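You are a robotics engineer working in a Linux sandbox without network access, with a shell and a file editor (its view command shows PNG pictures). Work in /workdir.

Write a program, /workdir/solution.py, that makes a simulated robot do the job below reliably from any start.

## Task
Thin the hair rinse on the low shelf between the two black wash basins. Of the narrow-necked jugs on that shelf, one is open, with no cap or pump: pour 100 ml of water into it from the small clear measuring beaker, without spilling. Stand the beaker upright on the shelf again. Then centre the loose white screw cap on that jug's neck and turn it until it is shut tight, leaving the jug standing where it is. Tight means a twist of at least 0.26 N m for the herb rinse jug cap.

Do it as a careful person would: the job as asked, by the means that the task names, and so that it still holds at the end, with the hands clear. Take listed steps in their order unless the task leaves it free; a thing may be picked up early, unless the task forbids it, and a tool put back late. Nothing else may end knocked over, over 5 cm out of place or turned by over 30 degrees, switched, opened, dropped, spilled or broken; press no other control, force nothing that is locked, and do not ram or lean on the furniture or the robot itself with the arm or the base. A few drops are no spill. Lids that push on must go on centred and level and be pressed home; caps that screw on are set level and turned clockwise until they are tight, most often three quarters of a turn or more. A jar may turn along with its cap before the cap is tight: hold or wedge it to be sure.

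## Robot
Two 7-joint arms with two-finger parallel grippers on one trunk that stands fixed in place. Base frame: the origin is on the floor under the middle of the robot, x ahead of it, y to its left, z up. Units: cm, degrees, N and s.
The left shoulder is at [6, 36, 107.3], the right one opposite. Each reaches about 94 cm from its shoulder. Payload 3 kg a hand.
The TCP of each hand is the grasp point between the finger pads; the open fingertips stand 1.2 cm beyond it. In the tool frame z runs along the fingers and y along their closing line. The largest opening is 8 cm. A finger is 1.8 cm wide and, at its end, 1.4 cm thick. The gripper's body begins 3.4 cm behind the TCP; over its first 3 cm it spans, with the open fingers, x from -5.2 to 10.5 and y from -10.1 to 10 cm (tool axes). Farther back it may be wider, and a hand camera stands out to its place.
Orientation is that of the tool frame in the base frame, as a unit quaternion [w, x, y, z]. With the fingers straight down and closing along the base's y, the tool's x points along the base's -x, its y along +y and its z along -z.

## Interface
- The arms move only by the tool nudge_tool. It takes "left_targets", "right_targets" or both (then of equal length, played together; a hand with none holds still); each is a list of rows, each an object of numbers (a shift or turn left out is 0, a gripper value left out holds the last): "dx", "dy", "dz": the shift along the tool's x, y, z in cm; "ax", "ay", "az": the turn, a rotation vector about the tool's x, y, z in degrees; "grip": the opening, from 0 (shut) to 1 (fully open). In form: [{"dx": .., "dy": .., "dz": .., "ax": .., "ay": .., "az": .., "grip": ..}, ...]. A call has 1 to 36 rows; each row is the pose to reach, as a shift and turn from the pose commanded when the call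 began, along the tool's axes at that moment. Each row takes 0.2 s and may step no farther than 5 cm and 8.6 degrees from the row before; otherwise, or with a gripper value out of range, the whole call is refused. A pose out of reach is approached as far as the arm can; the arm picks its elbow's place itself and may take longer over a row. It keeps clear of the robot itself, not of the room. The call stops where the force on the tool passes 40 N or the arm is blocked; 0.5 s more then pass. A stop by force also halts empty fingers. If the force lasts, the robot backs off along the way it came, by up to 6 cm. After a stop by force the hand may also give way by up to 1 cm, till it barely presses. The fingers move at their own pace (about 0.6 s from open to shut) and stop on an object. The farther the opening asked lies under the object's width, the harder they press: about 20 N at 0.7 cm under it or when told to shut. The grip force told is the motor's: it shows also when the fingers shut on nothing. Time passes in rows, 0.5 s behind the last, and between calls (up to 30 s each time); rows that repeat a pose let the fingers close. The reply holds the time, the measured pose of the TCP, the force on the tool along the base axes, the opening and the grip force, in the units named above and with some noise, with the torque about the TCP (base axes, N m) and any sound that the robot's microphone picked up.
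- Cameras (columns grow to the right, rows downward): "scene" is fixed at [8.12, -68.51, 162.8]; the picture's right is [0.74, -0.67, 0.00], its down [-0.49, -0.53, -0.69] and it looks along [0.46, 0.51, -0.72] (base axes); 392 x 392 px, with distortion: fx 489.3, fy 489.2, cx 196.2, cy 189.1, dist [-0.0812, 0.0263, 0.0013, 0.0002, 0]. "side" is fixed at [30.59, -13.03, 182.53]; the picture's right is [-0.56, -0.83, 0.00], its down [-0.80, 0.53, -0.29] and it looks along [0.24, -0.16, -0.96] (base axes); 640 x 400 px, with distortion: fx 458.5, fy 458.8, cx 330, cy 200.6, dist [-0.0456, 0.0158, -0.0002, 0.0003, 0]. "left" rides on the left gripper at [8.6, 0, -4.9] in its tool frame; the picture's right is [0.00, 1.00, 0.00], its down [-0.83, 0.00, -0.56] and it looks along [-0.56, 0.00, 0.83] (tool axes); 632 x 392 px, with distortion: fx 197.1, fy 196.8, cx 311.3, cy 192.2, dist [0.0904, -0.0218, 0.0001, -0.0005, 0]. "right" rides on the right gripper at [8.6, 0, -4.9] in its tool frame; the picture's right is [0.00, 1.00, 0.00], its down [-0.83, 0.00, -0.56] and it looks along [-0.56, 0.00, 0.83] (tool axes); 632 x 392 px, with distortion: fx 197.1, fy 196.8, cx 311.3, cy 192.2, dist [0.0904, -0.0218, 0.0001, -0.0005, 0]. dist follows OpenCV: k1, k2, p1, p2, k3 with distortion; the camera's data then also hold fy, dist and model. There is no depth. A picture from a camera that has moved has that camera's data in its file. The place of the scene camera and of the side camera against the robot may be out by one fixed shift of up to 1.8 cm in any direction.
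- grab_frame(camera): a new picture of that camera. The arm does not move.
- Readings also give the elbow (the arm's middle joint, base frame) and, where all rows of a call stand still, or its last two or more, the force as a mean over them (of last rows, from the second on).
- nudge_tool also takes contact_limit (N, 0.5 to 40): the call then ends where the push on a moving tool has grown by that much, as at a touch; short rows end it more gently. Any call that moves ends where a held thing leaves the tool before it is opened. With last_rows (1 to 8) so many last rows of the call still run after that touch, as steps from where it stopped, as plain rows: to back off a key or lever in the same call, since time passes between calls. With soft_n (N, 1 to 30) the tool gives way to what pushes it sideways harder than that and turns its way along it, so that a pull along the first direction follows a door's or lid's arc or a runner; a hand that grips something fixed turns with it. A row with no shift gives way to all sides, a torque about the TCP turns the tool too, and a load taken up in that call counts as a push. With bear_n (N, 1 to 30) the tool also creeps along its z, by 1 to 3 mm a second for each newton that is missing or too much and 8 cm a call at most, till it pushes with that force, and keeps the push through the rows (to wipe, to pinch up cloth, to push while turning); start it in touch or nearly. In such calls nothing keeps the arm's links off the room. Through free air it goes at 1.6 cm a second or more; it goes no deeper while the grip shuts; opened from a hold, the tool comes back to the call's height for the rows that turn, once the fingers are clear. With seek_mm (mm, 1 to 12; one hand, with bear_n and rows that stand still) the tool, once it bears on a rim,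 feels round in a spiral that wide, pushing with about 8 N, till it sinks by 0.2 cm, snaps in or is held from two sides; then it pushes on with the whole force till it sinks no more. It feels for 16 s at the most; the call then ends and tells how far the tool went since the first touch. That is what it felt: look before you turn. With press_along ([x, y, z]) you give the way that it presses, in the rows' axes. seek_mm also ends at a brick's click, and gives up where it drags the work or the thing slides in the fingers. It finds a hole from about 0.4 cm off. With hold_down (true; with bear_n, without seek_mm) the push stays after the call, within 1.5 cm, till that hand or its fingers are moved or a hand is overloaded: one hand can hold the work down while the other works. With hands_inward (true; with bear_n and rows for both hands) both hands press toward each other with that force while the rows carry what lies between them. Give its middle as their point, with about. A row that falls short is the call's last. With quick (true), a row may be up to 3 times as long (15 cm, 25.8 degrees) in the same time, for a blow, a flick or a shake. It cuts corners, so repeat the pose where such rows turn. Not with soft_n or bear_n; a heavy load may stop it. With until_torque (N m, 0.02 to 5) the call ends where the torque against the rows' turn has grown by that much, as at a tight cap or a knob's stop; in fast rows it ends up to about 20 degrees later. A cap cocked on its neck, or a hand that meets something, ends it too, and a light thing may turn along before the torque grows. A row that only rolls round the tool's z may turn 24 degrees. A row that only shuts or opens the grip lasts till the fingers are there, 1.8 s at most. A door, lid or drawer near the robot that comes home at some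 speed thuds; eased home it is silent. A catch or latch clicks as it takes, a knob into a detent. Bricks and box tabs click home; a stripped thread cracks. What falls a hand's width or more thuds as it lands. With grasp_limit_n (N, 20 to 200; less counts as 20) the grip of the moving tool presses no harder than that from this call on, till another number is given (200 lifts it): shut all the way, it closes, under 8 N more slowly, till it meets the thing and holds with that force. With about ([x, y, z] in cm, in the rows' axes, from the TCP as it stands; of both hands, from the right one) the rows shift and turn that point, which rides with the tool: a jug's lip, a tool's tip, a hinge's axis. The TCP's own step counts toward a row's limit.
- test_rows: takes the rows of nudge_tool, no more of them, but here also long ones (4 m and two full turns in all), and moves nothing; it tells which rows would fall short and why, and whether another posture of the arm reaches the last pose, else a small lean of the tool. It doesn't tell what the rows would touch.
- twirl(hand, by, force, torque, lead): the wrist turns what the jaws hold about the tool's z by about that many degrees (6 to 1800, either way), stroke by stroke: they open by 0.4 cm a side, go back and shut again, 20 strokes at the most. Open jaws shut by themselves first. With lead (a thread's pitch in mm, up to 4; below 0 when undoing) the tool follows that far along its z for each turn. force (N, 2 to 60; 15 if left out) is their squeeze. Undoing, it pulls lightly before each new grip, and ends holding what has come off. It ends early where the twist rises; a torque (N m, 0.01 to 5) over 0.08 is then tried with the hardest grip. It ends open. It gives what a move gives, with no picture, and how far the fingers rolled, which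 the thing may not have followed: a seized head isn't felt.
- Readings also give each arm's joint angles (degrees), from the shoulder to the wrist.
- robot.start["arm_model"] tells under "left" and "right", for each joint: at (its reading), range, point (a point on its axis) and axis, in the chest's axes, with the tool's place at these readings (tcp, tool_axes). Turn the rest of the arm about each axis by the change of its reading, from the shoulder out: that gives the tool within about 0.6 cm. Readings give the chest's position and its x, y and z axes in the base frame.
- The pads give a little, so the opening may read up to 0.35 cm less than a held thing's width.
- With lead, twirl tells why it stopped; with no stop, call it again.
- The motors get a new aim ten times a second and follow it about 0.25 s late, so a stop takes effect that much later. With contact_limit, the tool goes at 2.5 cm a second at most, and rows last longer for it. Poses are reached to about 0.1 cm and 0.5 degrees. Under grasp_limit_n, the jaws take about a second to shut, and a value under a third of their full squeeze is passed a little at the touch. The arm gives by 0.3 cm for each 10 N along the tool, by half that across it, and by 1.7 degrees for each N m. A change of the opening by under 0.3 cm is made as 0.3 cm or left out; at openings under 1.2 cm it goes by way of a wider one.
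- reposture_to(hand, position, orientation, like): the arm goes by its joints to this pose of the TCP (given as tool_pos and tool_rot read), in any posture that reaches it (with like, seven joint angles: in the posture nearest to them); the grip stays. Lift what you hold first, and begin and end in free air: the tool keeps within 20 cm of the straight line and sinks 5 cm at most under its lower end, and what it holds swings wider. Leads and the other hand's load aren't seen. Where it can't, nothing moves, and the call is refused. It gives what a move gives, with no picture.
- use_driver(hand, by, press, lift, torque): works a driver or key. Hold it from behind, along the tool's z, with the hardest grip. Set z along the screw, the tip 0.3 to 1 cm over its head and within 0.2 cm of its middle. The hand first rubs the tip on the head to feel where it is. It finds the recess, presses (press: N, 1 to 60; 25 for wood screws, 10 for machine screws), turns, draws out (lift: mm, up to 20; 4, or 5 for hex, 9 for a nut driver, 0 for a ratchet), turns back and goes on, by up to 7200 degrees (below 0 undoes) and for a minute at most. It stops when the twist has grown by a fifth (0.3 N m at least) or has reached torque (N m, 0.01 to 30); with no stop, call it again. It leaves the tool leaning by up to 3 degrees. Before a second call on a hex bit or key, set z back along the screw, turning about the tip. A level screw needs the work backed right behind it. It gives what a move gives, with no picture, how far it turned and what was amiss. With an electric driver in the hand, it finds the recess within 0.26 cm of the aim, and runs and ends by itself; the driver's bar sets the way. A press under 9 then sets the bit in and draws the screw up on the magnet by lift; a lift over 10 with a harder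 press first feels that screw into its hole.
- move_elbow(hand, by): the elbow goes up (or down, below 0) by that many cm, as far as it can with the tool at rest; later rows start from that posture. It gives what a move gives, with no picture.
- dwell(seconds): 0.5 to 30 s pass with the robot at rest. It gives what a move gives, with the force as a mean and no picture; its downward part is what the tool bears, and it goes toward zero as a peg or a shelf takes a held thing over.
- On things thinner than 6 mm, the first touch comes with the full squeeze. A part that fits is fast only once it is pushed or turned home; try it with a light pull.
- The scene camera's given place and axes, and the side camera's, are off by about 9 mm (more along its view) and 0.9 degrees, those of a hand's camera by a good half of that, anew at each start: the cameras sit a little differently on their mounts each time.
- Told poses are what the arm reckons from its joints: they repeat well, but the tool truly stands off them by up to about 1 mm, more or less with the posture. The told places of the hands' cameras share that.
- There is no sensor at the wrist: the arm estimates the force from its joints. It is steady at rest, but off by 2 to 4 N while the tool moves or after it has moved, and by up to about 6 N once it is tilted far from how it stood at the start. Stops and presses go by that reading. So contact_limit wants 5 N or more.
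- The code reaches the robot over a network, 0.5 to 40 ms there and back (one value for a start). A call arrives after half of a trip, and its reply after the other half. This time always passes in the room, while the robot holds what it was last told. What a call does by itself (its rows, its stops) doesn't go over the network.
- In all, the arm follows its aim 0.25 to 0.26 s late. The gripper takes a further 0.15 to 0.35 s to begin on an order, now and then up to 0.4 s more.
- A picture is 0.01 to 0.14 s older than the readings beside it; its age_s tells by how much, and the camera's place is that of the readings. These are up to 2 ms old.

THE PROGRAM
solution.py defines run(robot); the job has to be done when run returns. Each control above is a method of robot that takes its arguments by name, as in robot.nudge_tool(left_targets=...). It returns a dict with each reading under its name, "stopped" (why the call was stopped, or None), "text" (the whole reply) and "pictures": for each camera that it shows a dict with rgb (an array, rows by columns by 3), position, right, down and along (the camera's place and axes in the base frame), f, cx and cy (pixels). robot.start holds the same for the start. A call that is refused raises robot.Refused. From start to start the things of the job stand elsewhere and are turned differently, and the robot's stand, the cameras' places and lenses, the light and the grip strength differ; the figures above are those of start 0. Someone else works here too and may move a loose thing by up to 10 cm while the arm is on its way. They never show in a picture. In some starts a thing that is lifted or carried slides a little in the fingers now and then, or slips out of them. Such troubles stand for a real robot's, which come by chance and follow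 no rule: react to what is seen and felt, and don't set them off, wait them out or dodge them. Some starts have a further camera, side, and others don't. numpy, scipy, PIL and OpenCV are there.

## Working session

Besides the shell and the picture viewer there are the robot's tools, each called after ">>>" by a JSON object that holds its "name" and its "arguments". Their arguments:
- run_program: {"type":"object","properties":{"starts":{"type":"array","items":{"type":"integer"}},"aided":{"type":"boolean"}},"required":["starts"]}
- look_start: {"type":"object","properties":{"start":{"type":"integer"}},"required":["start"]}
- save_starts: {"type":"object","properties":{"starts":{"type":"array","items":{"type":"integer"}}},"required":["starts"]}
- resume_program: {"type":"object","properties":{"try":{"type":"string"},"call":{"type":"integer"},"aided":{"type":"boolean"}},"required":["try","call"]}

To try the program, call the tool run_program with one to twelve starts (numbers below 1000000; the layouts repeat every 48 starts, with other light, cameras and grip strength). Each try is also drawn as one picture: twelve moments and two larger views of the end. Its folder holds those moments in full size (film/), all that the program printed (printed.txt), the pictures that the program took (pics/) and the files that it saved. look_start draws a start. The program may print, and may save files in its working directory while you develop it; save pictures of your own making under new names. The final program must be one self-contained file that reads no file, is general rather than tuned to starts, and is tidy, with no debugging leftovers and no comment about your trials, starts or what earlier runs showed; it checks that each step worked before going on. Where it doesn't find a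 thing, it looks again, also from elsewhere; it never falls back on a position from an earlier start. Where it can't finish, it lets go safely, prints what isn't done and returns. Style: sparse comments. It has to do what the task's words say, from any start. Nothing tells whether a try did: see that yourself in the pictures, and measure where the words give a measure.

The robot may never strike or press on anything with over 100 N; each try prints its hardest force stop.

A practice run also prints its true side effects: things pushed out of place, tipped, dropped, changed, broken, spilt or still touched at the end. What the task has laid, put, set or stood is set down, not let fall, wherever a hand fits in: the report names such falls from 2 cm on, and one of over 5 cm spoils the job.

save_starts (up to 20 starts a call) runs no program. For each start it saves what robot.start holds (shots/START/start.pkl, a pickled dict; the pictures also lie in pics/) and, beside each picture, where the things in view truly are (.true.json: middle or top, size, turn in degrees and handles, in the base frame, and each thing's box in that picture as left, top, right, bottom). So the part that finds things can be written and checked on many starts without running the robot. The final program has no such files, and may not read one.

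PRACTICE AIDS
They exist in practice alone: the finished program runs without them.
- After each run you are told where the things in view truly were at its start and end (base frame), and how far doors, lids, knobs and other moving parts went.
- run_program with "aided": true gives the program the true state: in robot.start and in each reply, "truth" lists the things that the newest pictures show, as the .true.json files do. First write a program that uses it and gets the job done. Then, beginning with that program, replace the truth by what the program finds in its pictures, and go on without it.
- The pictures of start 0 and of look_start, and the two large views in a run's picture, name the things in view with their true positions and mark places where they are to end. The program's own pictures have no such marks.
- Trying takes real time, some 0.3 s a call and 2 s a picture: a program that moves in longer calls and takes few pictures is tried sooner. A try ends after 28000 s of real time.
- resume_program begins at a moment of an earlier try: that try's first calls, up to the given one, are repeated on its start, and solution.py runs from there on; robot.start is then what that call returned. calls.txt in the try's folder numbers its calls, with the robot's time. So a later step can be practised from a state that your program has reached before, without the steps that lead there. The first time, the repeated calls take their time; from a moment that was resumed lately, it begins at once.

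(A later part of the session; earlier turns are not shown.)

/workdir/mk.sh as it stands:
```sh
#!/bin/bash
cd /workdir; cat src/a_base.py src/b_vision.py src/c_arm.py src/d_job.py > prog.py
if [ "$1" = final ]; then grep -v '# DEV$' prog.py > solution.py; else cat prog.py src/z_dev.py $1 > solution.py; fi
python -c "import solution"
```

```bash
cd /workdir && ./mk.sh final && wc -l solution.py && sed -n 1,365p solution.py
```

```text
946 solution.py
"""Pours 100 ml from the measuring beaker into the open jug, then screws the cap on tight.

The right arm does the work and its hand camera does the measuring. Units: cm, degrees, ml, N.
"""
import itertools

import cv2
import numpy as np
from scipy.optimize import brentq, least_squares
from scipy.spatial.transform import Rotation

DOSE, ENOUGH = 100.0, 94.0
ROW_HEIGHT = 92.2
JUG_HEIGHT, JUG_PITCH, NECK_HALF_WIDTH = 26.8, 11.8, 1.5
CAP_RADIUS, CAP_HEIGHT = 2.1, 1.8
JAR_RADIUS, JAR_HEIGHT = 5.4, 22.0
BEAKER_HEIGHT, BEAKER_FLOOR, BORE_FOOT, BORE_TOP, RIM_RADIUS = 10.0, 0.2, 2.55, 3.25, 3.29
OPENING = 8.0
UP = np.array([0.0, 0.0, 1.0])


class Unfinished(Exception):
    pass


class Slipped(Unfinished):
    pass


# Geometry. A pose is a pair of a position and a rotation matrix.

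def rotation(vector):
    return Rotation.from_rotvec(vector, degrees=True).as_matrix()


def turn_of(matrix):
    return Rotation.from_matrix(matrix).as_rotvec(degrees=True)


def forward(heading, pitch=0.0):
    """Fingers along the heading and pitched down, camera on top."""
    return rotation([0, 0, heading]) @ rotation([0, pitch, 0]) @ [[0, 0, 1], [0, -1, 0], [1, 0, 0]]


def downward(yaw=0.0, roll=0.0, lean=0.0):
    """Fingers down, camera toward the robot."""
    return rotation([roll, lean, 0]) @ rotation([0, 0, yaw]) @ np.diag([-1.0, 1.0, -1.0])


def apart(a, b):
    return np.linalg.norm(a[0] - b[0]), np.linalg.norm(turn_of(a[1].T @ b[1]))


def between(poses, step=2.5, turn=7.0):
    """Poses along straight lines through the given ones, without the first."""
    path = []
    for a, b in zip(poses, poses[1:]):
        shift, angle = apart(a, b)
        count = int(max(1, np.ceil(shift / step), np.ceil(angle / turn)))
        spin = turn_of(a[1].T @ b[1])
        path += [(a[0] + (b[0] - a[0]) * t, a[1] @ rotation(spin * t))
                 for t in np.arange(1, count + 1) / count]
    return path


def circle(count):
    angle = np.linspace(0, 2 * np.pi, count, endpoint=False)
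    return np.column_stack([np.cos(angle), np.sin(angle), np.zeros(count)])


def bore(height):
    return BORE_FOOT + (BORE_TOP - BORE_FOOT) * height / BEAKER_HEIGHT


def volume(level, tilt=0.0):
    """Water in the beaker when its surface crosses the axis at that level."""
    height = BEAKER_FLOOR + (BEAKER_HEIGHT - BEAKER_FLOOR) * (np.arange(1000) + 0.5) / 1000
    radius = bore(height)
    u = np.clip((height - level) / max(np.tan(np.radians(tilt)), 0.01) / radius, -1, 1)
    return np.mean(radius ** 2 * (np.arccos(u) - u * np.sqrt(1 - u * u))) * (BEAKER_HEIGHT - BEAKER_FLOOR)


def brim_tilt(water):
    """The tilt at which that much water just reaches the lip."""
    def held(tilt):
        return volume(BEAKER_HEIGHT - BORE_TOP * np.tan(np.radians(tilt)), tilt)
    return brentq(lambda tilt: held(tilt) - np.clip(water, held(85.0), held(1.0)), 1.0, 85.0)


# Vision

class View:
    """A picture. The mount is the error in the camera's told place: a shift and a turn."""

    def __init__(self, picture, mount=np.zeros(6)):
        self.picture = picture
        self.colour = cv2.GaussianBlur(picture['rgb'].astype(np.float32), (0, 0), 0.6)
        self.grey = self.colour.mean(axis=2)
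        self.slope = np.dstack(np.gradient(self.grey)[::-1])
        self.remount(mount)

    def remount(self, mount):
        axes = np.column_stack([self.picture[key] for key in ('right', 'down', 'along')])
        self.eye = self.picture['position'] + axes @ mount[:3]
        self.axes = axes @ rotation(mount[3:])

    def lens(self):
        p = self.picture
        matrix = np.array([[p['f'], 0, p['cx']], [0, p.get('fy', p['f']), p['cy']], [0, 0, 1.0]])
        return matrix, np.asarray(p.get('dist', np.zeros(5)), float)

    def rays(self, pixels):
        flat = cv2.undistortPointsIter(np.reshape(pixels, (-1, 1, 2)), *self.lens(), None, None, (3, 30, 1e-9))
        return np.column_stack([flat.reshape(-1, 2), np.ones(len(flat))])

    def project(self, points):
        matrix, (k1, k2, p1, p2, k3) = self.lens()
        local = (points - self.eye) @ self.axes
        depth = np.maximum(local[..., 2], 1e-3)
        x, y = np.clip(local[..., 0] / depth, -2, 2), np.clip(local[..., 1] / depth, -1.5, 1.5)
        r2 = x * x + y * y
        gain = 1 + r2 * (k1 + r2 * (k2 + r2 * k3))
        return (matrix[0, 0] * (x * gain + 2 * p1 * x * y + p2 * (r2 + 2 * x * x)) + matrix[0, 2],
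                matrix[1, 1] * (y * gain + 2 * p2 * x * y + p1 * (r2 + 2 * y * y)) + matrix[1, 2])

    def sample(self, image, points):
        """The image's values at the points, NaN outside the picture."""
        u, v = (a.astype(np.float32).reshape(-1, a.shape[-1]) for a in self.project(points))
        values = cv2.remap(image, u, v, cv2.INTER_LINEAR, borderValue=(np.nan,) * 4)
        return values.reshape(points.shape[:-1] + image.shape[2:])


def features(view):
    grey = cv2.createCLAHE(2.0, (6, 4)).apply(cv2.cvtColor(view.picture['rgb'], cv2.COLOR_RGB2GRAY))
    points, codes = cv2.SIFT_create(2500, contrastThreshold=0.015,
                                    enable_precise_upscale=True).detectAndCompute(grey, None)
    if len(points) < 20:
        raise Unfinished('the hand camera shows nothing')
    return view.rays(np.array([point.pt for point in points])), np.sqrt(codes / codes.sum(1, keepdims=True))


def epipolar_error(a, b, rays_a, rays_b):
    essential = a.axes.T @ np.cross(b.eye - a.eye, b.axes.T).T
    line_a, line_b = rays_b @ essential.T, rays_a @ essential
    size = np.sqrt((line_a[:, :2] ** 2 + line_b[:, :2] ** 2).sum(1))
    return a.picture['f'] * (rays_a * line_a).sum(1) / size


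def calibrate(views):
    """The mount with which the views agree best on the features that they share, None if too few."""
    pairs = []
    for (a, (rays_a, codes_a)), (b, (rays_b, codes_b)) in itertools.combinations(
            [(view, features(view)) for view in views], 2):
        if np.linalg.norm(a.eye - b.eye) < 3:
            continue
        likeness = codes_a @ codes_b.T
        match = likeness.argmax(1)
        second, first = np.partition(likeness, -2, axis=1)[:, -2:].T
        sure = (1 - first < 0.64 * (1 - second)) & (likeness.argmax(0)[match] == np.arange(len(match)))
        ra, rb = rays_a[sure], rays_b[match[sure]]
        keep = (abs(epipolar_error(a, b, ra, rb)) < 8) & (np.linalg.norm(ra - rb, axis=1) > 0.02)
        if keep.sum() > 8:
            pairs.append((a, b, ra[keep], rb[keep]))

    def errors(mount):
        for view in views:
            view.remount(mount)
        return np.concatenate([epipolar_error(*pair) for pair in pairs] + [mount / 2])

    mount = np.zeros(6)
    for scale in (2.0, 0.5):
        mount = least_squares(errors, mount, loss='cauchy', f_scale=scale).x
    return mount if (abs(errors(mount)) < 1).sum() > 150 else None


class Plane:
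    """A level grid onto which pictures are laid to search them."""

    def __init__(self, low, high, z, step):
        x, y = np.meshgrid(np.arange(low[0], high[0], step), np.arange(low[1], high[1], step), indexing='ij')
        self.points, self.step = np.dstack([x, y, np.full_like(x, z)]), step

    def offsets(self, reach):
        line = np.arange(-int(reach / self.step), int(reach / self.step) + 1) * self.step
        return line[:, None] + 1j * line

    def discs(self, image, radius):
        """How much higher the image is within the radius than just outside it."""
        r = abs(self.offsets(2 * radius)) / radius
        inside, outside = r < 0.85, (r > 1.4) & (r < 2)
        return cv2.filter2D(np.nan_to_num(image), -1, inside / inside.sum() - outside / outside.sum())

    def rings(self, views, radius):
        """How well edges follow a ring of that radius, over the views that show it."""
        offset = self.offsets(radius + 0.5)
        band = np.exp(-((abs(offset) - radius) / 0.15) ** 2)
        kernel = band * np.exp(2j * np.angle(offset)) / band.sum()
        votes, seen = 0, 0
        for view in views:
            grey = view.sample(view.grey, self.points)
            dx, dy = np.gradient(grey, self.step)
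            slope = np.nan_to_num(dx + 1j * dy)
            field = slope ** 2 / (abs(slope) ** 2 + 15 ** 2)
            votes += cv2.filter2D(field.real, -1, kernel.real) + cv2.filter2D(field.imag, -1, kernel.imag)
            seen += cv2.filter2D(np.isfinite(grey).astype(np.float32), -1, abs(kernel))
        return votes / np.maximum(seen, 0.6 * len(views))

    def peak(self, score):
        index = np.unravel_index(score.argmax(), score.shape)
        return self.points[index], score[index]


def climb(score, guess, spread):
    """Maximises a score that takes a batch of parameter rows."""
    random, best = np.random.default_rng(0), np.asarray(guess, float)
    for k in range(16):
        tries = best + random.normal(size=(200, len(best))) * spread * 0.8 ** k
        tries[0] = best
        values = score(tries)
        best = tries[values.argmax()]
    return best, values.max()


def alignment(view, outlines, softness):
    """How well the picture's edges run along closed outlines, point by point, from -1 to 1."""
    u, v = view.project(outlines)
    along = np.roll(u + 1j * v, 1, -1) - np.roll(u + 1j * v, -1, -1)
    slope = np.nan_to_num(view.sample(view.slope, outlines)) @ (1, 1j)
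    return -((slope * np.exp(-1j * np.angle(along))) ** 2).real / (abs(slope) ** 2 + softness ** 2)


def contrast(a, b, scale):
    return np.nan_to_num(np.tanh((a - b) / scale))


def ridge(view, centres, outline, width):
    """How much brighter an outline is than its two sides, from -1 to 1."""
    scales = np.array([1 - width, 1, 1 + width])[:, None, None, None]
    inner, on, outer = view.sample(view.grey, centres[:, None] + scales * outline)
    return (contrast(on, inner, 10) + contrast(on, outer, 10)).mean(-1) / 2


def find_row(view, cap_top):
    """The place between the yellow and the lilac jug cap."""
    plane = Plane((30, -75), (100, 15), cap_top, 0.25)
    red, green, blue = np.moveaxis(view.sample(view.colour, plane.points), -1, 0)
    light = red + green + blue + 90
    yellow = plane.discs((np.minimum(red, green) - blue) / light, CAP_RADIUS) / 0.25
    lilac = plane.discs((blue + 0.3 * red - 1.3 * green) / light, CAP_RADIUS) / 0.05
    slack, shift = np.ones((7, 7), np.uint8), round(JUG_PITCH / plane.step)
    both = np.minimum(np.roll(cv2.dilate(yellow, slack), shift, 1), np.roll(cv2.dilate(lilac, slack), -shift, 1))
    return plane.peak(cv2.GaussianBlur(both, (0, 0), 2))


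def fit_neck(views, guess, spread):
    """The neck's mouth is a rounded square: x, y, z and its turn."""
    rays = circle(64)
    outline = NECK_HALF_WIDTH * rays / ((abs(rays) ** 3.2).sum(1) ** (1 / 3.2))[:, None]

    def score(rows):
        turned = outline @ rotation(rows[:, 3:] * UP).transpose(0, 2, 1)
        return np.mean([ridge(view, rows[:, :3], turned, 0.11) for view in views], axis=0)
    return climb(score, guess, spread)


def fit_standing_beaker(views, guess, spread=(0.3, 0.3, 0.15)):
    """The middle of the rim."""
    def score(rows):
        return np.mean([ridge(view, rows, RIM_RADIUS * circle(96), 0.05) for view in views], axis=0)
    return climb(score, guess, spread)


def fit_level(views, rims):
    """The water's depth in the standing beaker: its surface is bluer and darker than the wall."""
    levels = np.arange(BEAKER_FLOOR + 0.05, BEAKER_HEIGHT - 0.5, 0.02)
    score = 0
    for view, rim in zip(views, rims):
        middles = rim + (levels - BEAKER_HEIGHT)[:, None] * UP
        red, green, blue = np.moveaxis(view.colour, -1, 0)
        tint = (green + blue) / 2 - red - 0.15 * view.grey
        inner, outer = (view.sample(tint, middles[:, None] + (bore(levels) + side)[:, None, None] * circle(128))
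                        for side in (-0.15, 0.15))
        score += contrast(inner, outer, 5).mean(-1) / len(views)
    score = cv2.GaussianBlur(score, (0, 0), 2).ravel()
    return levels[score.argmax()], score.max()


def find_cap(views, plane):
    """The middle of the white cap's top."""
    white = [plane.discs(view.sample(view.colour.min(axis=2), plane.points) / 255, CAP_RADIUS) for view in views]
    guess, _ = plane.peak(np.mean(white, axis=0) * np.clip(plane.rings(views, CAP_RADIUS) + 0.3, 0, 1))
    out = circle(72)

    def brighter(view, tops):
        edge = tops[:, None] + CAP_RADIUS * out
        edge -= CAP_HEIGHT * UP * (((view.eye - edge) * out).sum(-1, keepdims=True) > 0)
        gap = 1.3 * np.linalg.norm(guess - view.eye) / view.picture['f']
        return contrast(*view.sample(view.grey, np.array([edge - gap * out, edge + gap * out])), 100).mean(-1)
    return climb(lambda rows: np.mean([brighter(view, rows) for view in views], axis=0), guess, (0.3, 0.3, 0))


class HeldBeaker:
    """The beaker's pose in the hand: its origin is the middle of the rim, its x the axis."""
    name, width = 'beaker', (5.5, 7.0)

    def __init__(self, view, tool, rim, heading):
        self.first = (rim - tool[0]) @ tool[1], tool[1].T @ forward(heading)
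        self.slide = np.zeros(2)
        self.bias, _ = climb(lambda rows: self.match(view, tool, rows), np.zeros(5), (0.15, 0.1, 0.15, 1.5, 1.5))

    @property
    def pose(self):
        return self.first[0] + np.insert(self.slide, 1, 0), self.first[1]

    def match(self, view, tool, changes):
        axes = tool[1] @ rotation(np.insert(changes[:, 3:], 0, 0, axis=1)) @ self.first[1]
        middles = tool[0] + (self.first[0] + changes[:, None, :3]) @ tool[1].T
        out = np.roll(circle(72), 1, axis=1) @ axes.transpose(0, 2, 1)
        outer, inner = (alignment(view, middles + (RIM_RADIUS + side) * out, 2.5) for side in (0.11, -0.09))
        return (outer + 0.5 * inner).mean(-1)

    def update(self, view, tool):
        """Between the pads it can slide along the hand's x and, less readily, its z."""
        slides = np.array(list(itertools.product(np.arange(-45, 46) * 0.06, np.arange(-9, 13) * 0.08)))
        score = self.match(view, tool, self.bias + slides @ np.eye(5)[[0, 2]])
        best = np.argmax(score - 0.15 * abs(slides[:, 1]) - 0.12 * abs(slides - self.slide).clip(max=0.4).sum(1))
        if score[best] > 0.45:
            self.slide = slides[best]


class HeldCap:
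    """The cap's pose in the hand: its origin is the middle of the top, its z the axis."""
    name, width = 'cap', (3.7, 4.6)

    def __init__(self, depth):
        self.place, self.seen = np.array([0, 0, -depth, 0]), False

    @property
    def pose(self):
        return self.place[:3], rotation([0, self.place[3], 0]) @ downward()

    def update(self, view, tool):
        """The place is the top's x, y and z, and a tilt about the line between the fingers."""
        def match(rows):
            axes = tool[1] @ rotation(rows[:, 3:] * (0, 1, 0)) @ downward()
            out = circle(72) @ axes.transpose(0, 2, 1)
            top = tool[0] + rows[:, None, :3] @ tool[1].T + (CAP_RADIUS - 0.035) * out
            facing = ((view.eye - top) * out).sum(-1) > 0
            foot = top - CAP_HEIGHT * axes[:, None, :, 2]
            return (alignment(view, top, 4) + facing * alignment(view, foot, 4)).mean(-1)
        tries = self.place + np.random.default_rng(0).uniform(-1, 1, (3000, 4)) * (1.2, 0.2, 0.8, 20)
        place, score = max((climb(match, guess, (0.2, 0.05, 0.15, 3))
                            for guess in (self.place, tries[match(tries).argmax()])), key=lambda fit: fit[1])
        if score > 0.7 and (not self.seen or (abs(place - self.place) > (0.3, 0.3, 0.3, 4)).any()):
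            self.place, self.seen = place * (1, 0, 1, abs(place[3]) > 3), True


# The arm and the room it has

class Arm:
    def __init__(self, robot, hand):
        self.robot, self.hand, self.state = robot, hand, robot.start

    def read(self, name):
        return np.array(self.state[f'{self.hand}_{name}'], float)
```

```bash
cd /workdir && sed -n 365,680p solution.py
```

```text
        return np.array(self.state[f'{self.hand}_{name}'], float)

    @property
    def pose(self):
        return self.read('tool_pos'), Rotation.from_quat(np.roll(self.read('tool_rot'), -1)).as_matrix()

    def rows(self, poses):
        here, axes = self.pose
        return [dict(zip(('dx', 'dy', 'dz', 'ax', 'ay', 'az'), np.r_[(p - here) @ axes, turn_of(axes.T @ r)].tolist()))
                for p, r in poses]

    def nudge(self, rows, **options):
        self.state = self.robot.nudge_tool(**{f'{self.hand}_targets': rows}, **options)
        if 'left the tool' in (self.state['stopped'] or ''):
            raise Slipped('what was held slipped out of the fingers')

    def near(self, pose, shift, angle):
        return (np.array(apart(self.pose, pose)) < (shift, angle)).all()

    def follow(self, poses, **options):
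        """False if the path was cut short."""
        for k in range(0, len(poses), 24):
            part = poses[k:k + 24]
            self.nudge(self.rows(part), **options)
            if self.state['stopped'] or not self.near(part[-1], 2, 8):
                return False
        return True

    def try_move(self, *poses, step=2.5, turn=7.0, **options):
        for path in (poses, poses[-1:]):
            if not self.follow(between([self.pose, *path], step, turn), **options):
                return False
            if self.near(poses[-1], 0.5, 2.5):
                return True
        return False

    def move(self, *poses, **options):
        if not self.try_move(*poses, **options):
            raise Unfinished(f"the arm did not get through ({self.state['stopped'] or 'out of reach'})")

    def can_reach(self, *poses):
        rows = self.rows(between([self.pose, *poses], 6.0, 15.0))
        reply = self.robot.test_rows(**{f'{self.hand}_targets': rows})
        return 'every row is in reach' in reply['text']

    def reposture(self, pose, like):
        orientation = np.roll(Rotation.from_matrix(pose[1]).as_quat(), 1)
        self.state = self.robot.reposture_to(hand=self.hand, position=pose[0].tolist(),
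                                             orientation=orientation.tolist(), like=like)
        self.move(pose)

    def shut(self, force=200):
        for _ in range(3):
            self.nudge([{'grip': 0.0}] * 3, grasp_limit_n=force)
            if self.read('grasp_force') > 5:
                break

    def open(self, width):
        """Slackens a hard grip first, or a thin wall may cling to one pad."""
        if self.read('grasp_force') > 25:
            self.shut(20)
        for asked in (width, width - 0.4) * 3:
            self.nudge([{'grip': asked / OPENING}] * 3)
            if self.read('width') > asked - 0.3:
                return
        raise Unfinished('the fingers do not open')

    def holds(self, least, most):
        return least < self.read('width') < most and self.read('grasp_force') > 5

    def ease(self, gap=0.0):
        """Draws the tool back by as much as the arm gives under its push, and by the gap."""
        self.nudge([{'dz': -0.03 * max(float(self.read('ft_force')[2]), 0.0) - gap}] * 2)

    def rest(self, seconds=0.5):
        self.state = self.robot.dwell(seconds=seconds)


def box(*ranges):
    return np.array(list(itertools.product(*(np.linspace(a, b, int((b - a) / 1.5) + 2) for a, b in ranges))))


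HAND = np.vstack([
    box((-1, 1), (4, 6), (-3.4, 1.2)), box((-1, 1), (-6, -4), (-3.4, 1.2)),
    box((-1.7, 1.7), (-10.2, 10.2), (-6.4, -3.4)), box((-2.7, 2.7), (-10.2, 10.2), (-10.4, -7)),
    box((-5.2, -2.7), (-1.6, 1.6), (-9.6, -4.4)), box((3, 10.5), (-1.3, 1.3), (-9, -3.5)),
    *(5 * circle(16) - depth * UP for depth in range(11, 30, 3))])


def swept(poses, shape=HAND):
    return np.vstack([p + shape @ r.T for p, r in [poses[0]] + between(poses, 2.0, 10.0)])


def clearance(points, posts):
    """The gap from the points to upright cylinders, given as x, y, top and radius."""
    posts = np.asarray(posts)
    side = np.hypot(points[:, :1] - posts[:, 0], points[:, 1:2] - posts[:, 1]) - posts[:, 3]
    above = points[:, 2:] - posts[:, 2]
    return np.min(np.hypot(side.clip(0), above.clip(0)) + np.maximum(side, above).clip(max=0))


def jug_posts(neck):
    return [np.r_[neck + offset, radius] for offset, radius in (
        ((0, 0, 0.3), 2.1), ((0, 0, -4), 4.0), ((0, 0, -7), 6.0), ((-4, -3.4, -4), 1.6))]


def fittings(row):
    """The capped jugs, the pump jug, the strainer and the basins, from the middle of the row of jugs."""
    return jug_posts(row + (0, JUG_PITCH, 0)) + jug_posts(row - (0, JUG_PITCH, 0)) + [
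        np.r_[row + offset, radius] for offset, radius in (
            ((4.4, 25.8, -4), 7.6), ((4.4, 25.8, 9), 2.5), ((-1, 22.3, 9), 2.0), ((-15.1, 27.1, -23.3), 3.8),
            ((-14, 46, -2), 16.7), ((-14, -39, -2), 16.7))]


# The job

PARKED = [38.0, 28.0, 122.0]
SIDE_POSTURE = [55, 5, -30, 140, -105, 45, -40]
DOWN_POSTURE = [0, -10, 0, 130, 0, 60, 0]
SURVEY = [((-12, 0, 16), downward()), ((-8, 2, 12), downward(45)), ((-3, 6, 9), downward(90)),
          ((-12, 0, 10), downward(30, roll=-25)), ((-12, 0, 8), downward(lean=-18)),
          ((-12, 0, 10), downward(-30, roll=25)), ((-3, -6, 9), downward(-90)),
          ((-8, -2, 12), downward(-45)), ((-6, 0, 7), downward())]
CAP_LOOKOUTS = [((-8, 0, 8), downward()), ((-9, 7, 9), downward(30)), ((-9, -7, 9), downward(-30)),
                ((-13, 0, 8), downward(lean=-15))]
NECK_LOOKOUTS = [((-3, -6, 9), downward(-90)), ((-8, -7, 9), downward(-75)), ((-3, 6, 9), downward(90))]
# Pitch of the fingers, their depth under the rim, and how far they stay short of the beaker's axis.
BEAKER_GRASPS = [(0, 3.0, 0.35), (10, 2.2, 0.5), (16, 1.6, 0.55), (22, 1.4, 0.55)]
POUR_HEADING = -40
POUR_LAG = 3.0  # the water stands a little over the lip, which is worth this much tilt
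CAP_DEPTH = 0.35  # of the grasp point under the cap's top: held deeper, its wall can catch on a pad
CAP_LEAD = 0.4
CAP_SEAT = 0.7  # of the cap's top over the neck, before it is turned
CAP_YAW = 55  # of the hand, where it begins to turn the cap


class Job:
    def __init__(self, robot):
        self.robot, self.arm = robot, Arm(robot, 'right')
        self.mount = np.zeros(6)
        self.row = self.neck = self.neck_turn = self.beaker = self.cap = self.jar = None
        self.held = self.heading = self.cap_path = None
        self.pours = 0
        self.to_do = ['pour the water', 'stand the beaker on the shelf', 'screw the cap on']

    def work(self):
        idle = Arm(self.robot, 'left')
        idle.try_move((np.array(PARKED), idle.pose[1]))
        self.find_jugs()
        self.survey()
        self.add_water()
        self.close_jug()

    def look(self):
        self.arm.rest()
        return View(self.robot.grab_frame(camera='right')['pictures']['right'], self.mount)

    def check_held(self):
        """Follows what is held if it has slid in the fingers. Returns the view."""
        view = self.look()
        if not self.arm.holds(*self.held.width):
            raise Slipped(f'the {self.held.name} slipped out of the fingers')
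        self.held.update(view, self.arm.pose)
        return view

    def placing(self, point, axes):
        """The hand's pose that gives the held thing that pose."""
        hand = axes @ self.held.pose[1].T
        return point - hand @ self.held.pose[0], hand

    def grasp(self, kind):
        self.arm.shut()
        return self.arm.holds(*kind.width)

    def release(self, width=OPENING):
        self.held = None
        self.arm.open(width)

    # Finding things

    def shelf_plane(self, over_shelf):
        return Plane(self.row[:2] - (26, 28), self.row[:2] + (2, 33), self.row[2] - JUG_HEIGHT + over_shelf, 0.12)

    def on_shelf(self, points):
        x, y, _ = np.moveaxis(points - self.row, -1, 0)
        return (x > -20.5) & (x < -4) & (y > -22) & (y < 29)

    def posts(self, *loose):
        return (fittings(self.row) + jug_posts(self.neck) + [np.r_[self.jar, 6.2]]
                + [np.r_[top, radius] for top, radius in loose])

    def find_jugs(self):
        views = [View(self.robot.start['pictures'][name]) for name in ('right', 'left')]
        start = self.arm.pose[0]
        for shift in ((0, 0, 0), (-4, 10, 0), (-4, 18, -4), (0, -8, 2)):
            if any(shift):
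                self.arm.try_move((start + shift, downward(lean=-10)))
                views = [self.look()]
            row, score = max((find_row(view, ROW_HEIGHT) for view in views), key=lambda found: found[1])
            if score > 0.55:
                self.row = row
                return
        raise Unfinished('the row of jugs was not found')

    def survey(self):
        for shift in ((0, 0, 0), (-2, 2, 1), (-1, -3, 2)):
            views = []
            for offset, axes in SURVEY:
                self.arm.try_move((self.row + offset + shift, axes))
                views.append(self.look())
                if len(views) == 1:
                    self.row = find_row(views[0], self.row[2])[0]
            mount = calibrate(views)
            if mount is None:
                continue
            self.mount = mount
            self.row = find_row(views[0], self.row[2])[0]
            if not self.see_neck(views, [views[2], views[6]]):
                continue
            self.row[2] = self.neck[2]
            if np.linalg.norm(self.neck - self.row) < 1.2:
                self.row = self.neck.copy()
            plane = self.shelf_plane(JAR_HEIGHT)
            self.jar = plane.peak(plane.rings(views, JAR_RADIUS) * self.on_shelf(plane.points))[0]
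            if self.see_beaker(views) and self.see_cap(views):
                return
        raise Unfinished('the open jug, the beaker or the cap was not found')

    def search(self, name, see, lookouts):
        for pose in lookouts:
            self.arm.try_move(pose)
            if see([self.look()]):
                return
        raise Unfinished(f'the {name} was not found')

    def see_neck(self, views, close=None):
        """Its height is measured only when two close views are given."""
        plane = Plane(self.row[:2] - (16, 9), self.row[:2] + (7, 9), self.row[2], 0.08)
        guess, _ = plane.peak(plane.rings(views, 1.6))
        found, score = fit_neck(close or views, np.r_[guess, 0], (0.3, 0.3, 0.3 if close else 0, 20))
        if score > 0.55:
            self.neck, self.neck_turn = found[:3], found[3]
        return score > 0.55

    def neck_in_place(self, view):
        """Follows a small shift of the jug."""
        found, score = fit_neck([view], np.r_[self.neck, self.neck_turn], (0.25, 0.25, 0, 4))
        shift = np.linalg.norm(found[:3] - self.neck)
        if score > 0.55 and shift > 0.15:
            self.neck, self.neck_turn = found[:3], found[3]
        return score > 0.55 or (score > 0.35 and shift < 0.3)

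    def see_beaker(self, views):
        plane = self.shelf_plane(BEAKER_HEIGHT - 0.05)
        guess, votes = plane.peak(plane.rings(views, RIM_RADIUS) * self.on_shelf(plane.points))
        rim, score = fit_standing_beaker(views, guess, (0.3, 0.3, 0))
        found = votes + score > 0.85
        if found:
            self.beaker = rim
        return found

    def see_cap(self, views):
        top, score = find_cap(views, self.shelf_plane(CAP_HEIGHT))
        found = score > 0.45 and self.on_shelf(top)
        if found:
            self.cap = top
        return found

    # The water

    def side_lookouts(self):
        x = max(self.row[0] - 20, 40)
        return [(np.r_[x, self.row[1:] + (y, 6)], forward(heading, pitch))
                for y, heading, pitch in ((7, -30, 35), (13, -20, 50), (1, -35, 50), (-4, -45, 40))]

    def beaker_approach(self, heading, pitch, depth, short):
        """Poses above, before and round the beaker."""
        ahead = forward(heading)[:, 2]
        point = self.beaker - depth * UP - short * ahead
        return [(point - 5 * ahead + 7 * UP, forward(heading, pitch + 12)),
                (point - 2 * ahead + 0.7 * UP, forward(heading, pitch)), (point, forward(heading, pitch))]

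    def plan_beaker_grasp(self):
        for grasp in BEAKER_GRASPS:
            options = []
            for heading in range(-50, 11, 10):
                path = self.beaker_approach(heading, *grasp)
                room = clearance(swept([self.arm.pose] + path), self.posts((self.cap, 2.2)))
                options.append((min(room, 1.5) - 0.01 * abs(heading + 20), heading, path))
            for merit, heading, path in sorted(options, reverse=True)[:4]:
                if merit > 0 and self.arm.can_reach(*path):
                    return heading, *grasp
        raise Unfinished('there is no room to grasp the beaker')

    def measure(self, views):
        """The water in the standing beaker, from those views that show its rim well."""
        fits = [(view, *fit_standing_beaker([view], self.beaker)) for view in views]
        fits = [fit for fit in fits if fit[2] > 0.45 and np.linalg.norm(fit[1] - self.beaker) < 0.45]
        level, sureness = fit_level(*list(zip(*fits))[:2]) if fits else (0, 0)
        return volume(level) if sureness > 0.15 else None

    def take_beaker(self):
        """Grasps the beaker, and returns the water in it."""
        for _ in range(6):
            self.search('beaker', self.see_beaker, self.side_lookouts())
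            plan, planned = self.plan_beaker_grasp(), self.beaker
            self.arm.move(self.beaker_approach(*plan)[0])
            views = [self.look()]
            if not self.see_beaker(views) or np.linalg.norm(self.beaker - planned) > 1:
                continue
            above, before, around = self.beaker_approach(*plan)
            if self.arm.try_move(before, around, step=1.0, turn=3.0):
                views.append(self.look())
                rim, score = fit_standing_beaker(views[1:], self.beaker)
                water = self.measure(views) if score > 0.45 and np.linalg.norm(rim - self.beaker) < 0.5 else None
                if water and self.grasp(HeldBeaker):
```

```bash
cd /workdir && sed -n '680,$p' solution.py
```

```text
                if water and self.grasp(HeldBeaker):
                    view, self.heading = self.look(), plan[0]
                    self.beaker[:2] = fit_standing_beaker([view], self.beaker)[0][:2]
                    self.held = HeldBeaker(view, self.arm.pose, self.beaker, self.heading)
                    return water
                self.release()
            self.arm.move(before, above, step=1.0, turn=3.0)
        raise Unfinished('the beaker could not be measured and picked up')

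    def holding(self, rim, heading, tilt=0.0):
        return self.placing(rim, forward(heading, tilt))

    def pouring(self, tilt, back=0.0, up=0.0):
        """The lip over the neck, high enough for the beaker's wall to clear it."""
        lip = (self.neck - 0.5 * forward(POUR_HEADING)[:, 2]
               + (-back, 0, up + 0.65 + 1.5 * np.tan(np.radians(min(86 - tilt, 58)))))
        return self.holding(lip - BORE_TOP * forward(POUR_HEADING, tilt)[:, 2], POUR_HEADING, tilt)

    def carrying(self):
        return self.holding(self.row + (-14, 7, 3), -30, 12)

    def pour(self, water, keep):
        """Tilts the beaker over the neck until that much is left. False if the neck is not where it was."""
        ready = min(44.0, brim_tilt(water) - 7)
        last = min(brim_tilt(keep) + POUR_LAG, 87.0)
        near = min(28.0, ready), 6, 2
        self.arm.move(self.holding(self.beaker + (-1.5, 0, 7), self.heading), self.carrying(), self.pouring(*near),
                      step=1.2, turn=3.0)
        seen = self.neck_in_place(self.check_held())
        self.arm.move(self.pouring(ready, up=1), step=0.8, turn=2.5)
        seen |= self.neck_in_place(self.check_held())
        if seen:
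            self.arm.move(self.pouring(ready), step=0.8, turn=2.5)
            self.pours += 1
            for tilt in np.r_[np.linspace(ready, last, int((last - ready) / 4) + 2)[1:], last]:
                if not self.arm.try_move(self.pouring(tilt), step=0.15, turn=0.45):
                    break
                self.check_held()
            self.arm.rest(1.0)
            self.arm.try_move(*map(self.pouring, np.r_[np.arange(tilt, ready, -2.4), ready]))
        self.arm.move(self.pouring(*near), self.carrying(), step=1.5, turn=4.0)
        return seen

    @staticmethod
    def leaving(pose, heading):
        """Straight back from the beaker until the fingers are off its wall, then up."""
        (point, axes), ahead = pose, forward(heading)[:, 2]
        return [(point - 2.2 * ahead + 0.3 * UP, axes), (point - 5 * ahead + 7 * UP, axes @ rotation([0, -12, 0]))]

    def plan_beaker_place(self):
        """A free spot and a heading that leave room to grasp the cap."""
        reach, posts = swept(self.cap_approach(*self.plan_cap_grasp()[1:])), self.posts((self.cap, 2.2))
        spots = []
        for x, y in itertools.product(np.arange(-14.5, -10, 1.0), np.arange(-4, 21, 1.0)):
            rim = np.r_[self.row[:2] + (x, y), self.beaker[2]]
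            room = min(clearance(reach, [np.r_[rim, 3.5]]), clearance(rim[None] - 9.5 * UP, posts) - 3.5)
            spots.append((min(room, 1.5) - 0.03 * np.linalg.norm(rim - self.beaker), rim))
        options = []
        for (merit, rim), heading in itertools.product(sorted(spots, key=lambda s: -s[0])[:12], range(-50, 11, 10)):
            path = [self.carrying(), self.holding(rim + (-1.5, 0, 7), heading), self.holding(rim, heading)]
            options.append((merit + min(clearance(swept(path), posts), 1.5) - 0.01 * abs(heading + 20), rim, heading, path))
        for merit, rim, heading, path in sorted(options, key=lambda o: -o[0])[:30]:
            if self.arm.can_reach(*path, *self.leaving(path[-1], heading)):
                return rim, heading
        return self.beaker, self.heading

    def stand_beaker(self):
        """Sets the beaker down, and returns the water in it."""
        self.check_held()
        rim, heading = self.plan_beaker_place()
        self.arm.move(self.holding(rim + (-1.5, 0, 7), heading), self.holding(rim + 2.5 * UP, heading), step=1.5, turn=4.0)
        self.check_held()
        self.arm.try_move(self.holding(rim + 1.2 * UP, heading), step=0.5, turn=2.0)
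        self.arm.try_move(self.holding(rim - 1.8 * UP, heading), step=0.13, contact_limit=7)
        self.release()
        self.beaker, views = rim, []
        for pose in self.leaving(self.arm.pose, heading):
            self.arm.try_move(pose, step=0.8, turn=3.0)
            views.append(self.look())
        if not self.see_beaker(views[1:]):
            self.search('standing beaker', self.see_beaker, self.side_lookouts())
        return self.measure(views)

    def add_water(self):
        self.arm.move((self.row + (-14, 0, 14), downward()))
        self.arm.reposture(self.side_lookouts()[0], SIDE_POSTURE)
        for _ in range(6):
            water = self.take_beaker()
            if not self.pours:
                full = water
            if full - water >= ENOUGH:
                self.stand_beaker()
                break
            try:
                self.arm.move(self.holding(self.beaker + 2 * UP, self.heading), step=0.4)
                self.check_held()
                neck_seen = self.pour(water, full - DOSE)
                water = self.stand_beaker()
            except Slipped as reason:
                print(f'Starting again: {reason}.')
                self.withdraw()
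                continue
            if water and full - water >= ENOUGH:
                break
            if not neck_seen:
                self.search('open jug', self.see_neck, self.side_lookouts())
        else:
            raise Unfinished('too little water was poured')
        print(f'Poured {full - water:.0f} ml.')
        self.to_do = self.to_do[2:]
        self.arm.move(self.side_lookouts()[0])
        self.arm.reposture((self.row + (-14, 0, 14), downward()), DOWN_POSTURE)

    # The cap

    def cap_approach(self, yaw, aside):
        axes = downward(yaw)
        point = self.cap - CAP_DEPTH * UP + aside * axes[:, 1]
        return [(np.r_[point[:2], self.row[2] + 6], axes), (point + 5 * UP, axes), (point, axes)]

    def plan_cap_grasp(self, *loose):
        return max((min(clearance(swept(self.cap_approach(yaw, aside)), self.posts(*loose)), 1.5)
                    - 0.005 * abs(yaw) - 0.2 * abs(aside), yaw, aside)
                   for yaw in range(-40, 41, 10) for aside in (-1.4, -0.7, 0, 0.7, 1.4))

    def take_cap(self):
        """False if the cap was not where it had been seen."""
        self.search('cap', self.see_cap, [(self.row + offset, axes) for offset, axes in CAP_LOOKOUTS])
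        (room, *plan), planned = self.plan_cap_grasp((self.beaker, 3.5)), self.cap
        if room < -0.5:
            raise Unfinished('there is no room to grasp the cap')
        high, low, _ = self.cap_approach(*plan)
        self.arm.move(high, low, step=2.0)
        if self.see_cap([self.look()]) and np.linalg.norm(self.cap - planned) < 0.8:
            high, low, (point, axes) = self.cap_approach(*plan)
            self.arm.try_move((point + 0.8 * UP, axes), step=0.5, contact_limit=10)
            self.arm.try_move((point - 1.0 * UP, axes), step=0.1, contact_limit=6)
            on_shelf = abs(self.arm.pose[0][2] - point[2]) < 0.8
            self.arm.ease(0.2)
            if on_shelf and self.grasp(HeldCap):
                self.held, self.cap_path = HeldCap(CAP_DEPTH), (high, low, (point, axes))
            else:
                self.release()
        self.arm.move(low, high, step=1.2)
        return self.held is not None

    def return_cap(self):
        high, low, (point, axes) = self.cap_path
        self.arm.move(high, low, step=1.5)
        self.arm.try_move((point - 1.0 * UP, axes), step=0.25, contact_limit=7)
        self.arm.ease(0.1)
        self.release()
        self.arm.move(low, high, step=1.5)

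    def capping(self, offset):
        return self.placing(self.neck + offset + CAP_HEIGHT * UP, rotation(CAP_YAW * UP))

    def cap_pose(self, cap):
        point, axes = self.arm.pose
        return point + axes @ cap.pose[0], axes @ cap.pose[1]

    def seat_cap(self):
        """Feels round the rim till the cap sinks onto the neck. False if it doesn't, or lies askew in the fingers."""
        lookouts = [(self.neck + offset, axes) for offset, axes in NECK_LOOKOUTS]
        self.arm.move(lookouts[0])
        if not self.neck_in_place(self.check_held()):
            self.search('open jug', self.see_neck, lookouts)
        if not self.held.seen or (abs(self.held.place) > (0.9, 0.5, 1.0, 10)).any():
            return False
        self.arm.move(self.capping((-3, 0, 2.4)), self.capping(0.65 * UP), step=1.0)
        for aside in np.vstack([0 * UP, 0.2 * circle(6), 0.4 * circle(12)]) @ downward(CAP_YAW).T:
            self.check_held()
            self.arm.move(self.capping(aside + 0.65 * UP))
            self.arm.try_move(self.capping(aside - 1.9 * UP), step=0.15, contact_limit=6)
            top, _ = self.cap_pose(self.held)
            if abs(top[2] - self.neck[2] - CAP_SEAT) < 0.6:
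                self.neck = top - CAP_SEAT * UP
                return True
            self.arm.move(self.capping(aside + 0.65 * UP))
        self.arm.move(self.capping((-3, 0, 2.4)), step=1.0)
        return False

    def turn_cap(self, middle, yaw, angle, rate, press):
        """Takes a new hold and turns the cap clockwise under a push. True if the thread resisted."""
        self.release(5.8)
        for _ in range(2):
            self.arm.move((middle, downward(yaw)), turn=8.0)
        if not self.grasp(HeldCap):
            raise Unfinished('the cap is not on the neck')
        press = min(press, 0.85 * float(self.arm.read('grasp_force')))
        self.arm.nudge([{}] * 6, bear_n=press, hold_down=True)
        before = self.arm.read('moment')[2]
        self.arm.nudge([{'az': a} for a in np.linspace(0, angle, int(angle / rate) + 2)[1:].tolist()],
                       bear_n=press, until_torque=0.9)
        resisted = 'torque' in (self.arm.state['stopped'] or '') or self.arm.read('moment')[2] - min(before, 0) > 0.3
        self.arm.ease()
        return resisted

    def tighten(self):
        """Runs the cap on lightly, then bears down on it so that the jug stays put while the thread binds."""
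        middle = self.neck + (CAP_SEAT - CAP_DEPTH) * UP
        for angle in (115, 115):
            self.turn_cap(middle, CAP_YAW, angle, 8, 5)
            middle[2] -= CAP_LEAD * angle / 360
        for angle in [63] + [15] * 16:
            if self.turn_cap(middle, 30, angle, 5, 22):
                break
            middle[:2] = self.arm.pose[0][:2]
        else:
            raise Unfinished('the cap did not get tight')
        cap = HeldCap(0.5)
        cap.update(self.look(), self.arm.pose)
        top, axes = self.cap_pose(cap)
        if top[2] > self.neck[2] + CAP_SEAT + 0.3 or axes[2, 2] < np.cos(np.radians(7)):
            raise Unfinished('the cap sits crooked')

    def close_jug(self):
        for _ in range(6):
            try:
                if self.take_cap():
                    if self.seat_cap():
                        break
                    self.return_cap()
            except Slipped as reason:
                print(f'Starting again: {reason}.')
                self.withdraw()
        else:
            raise Unfinished('the cap could not be set on the neck')
        self.tighten()
        self.to_do = []
        print('The cap is tight.')

    # Leaving

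    def withdraw(self):
        """Opens the hand and takes it up over the jugs, away from the wall."""
        self.release()
        if self.row is None:
            return
        point, axes = self.arm.pose
        point = point - 1.9 * axes[:, 2]
        clear = np.r_[min(point[0], self.row[0] - 14), point[1], max(point[2], self.row[2] + 10)]
        over = np.r_[max(point[0] - 4, clear[0]), point[1], max(point[2] + 2, self.row[2] + 4)]
        self.arm.try_move((point, axes), (over, axes), (clear, axes), step=1.2)

    def put_down(self):
        """Sets down what is held; where its place can't be reached, on what is under it."""
        try:
            if isinstance(self.held, HeldBeaker):
                self.stand_beaker()
            elif self.held:
                self.return_cap()
        except (Unfinished, self.robot.Refused):
            if self.held and self.arm.holds(*self.held.width):
                point, axes = self.arm.pose
                self.arm.try_move((np.r_[point[:2], self.row[2] - JUG_HEIGHT], axes), step=0.4, contact_limit=7)


def run(robot):
    job = Job(robot)
    for step in (job.work, job.put_down, job.withdraw):
        try:
            step()
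        except (Unfinished, robot.Refused) as reason:
            print(f'Stopped: {reason}.')
    if job.to_do:
        print(f"Not done: {', '.join(job.to_do)}.")
```

```bash
cd /workdir && cp solution.py final_v1.py && md5sum solution.py && grep -nE "note\(|DEV|truth|open\(.*['\"]|imwrite|pickle" solution.py; python -m pyflakes solution.py 2>&1 | head; awk 'length>125{print FILENAME": "FNR": "length}' solution.py
```

```text
f17737e82109fdf20f4812b5e18d16bb  solution.py
python3.13: No module named pyflakes
```

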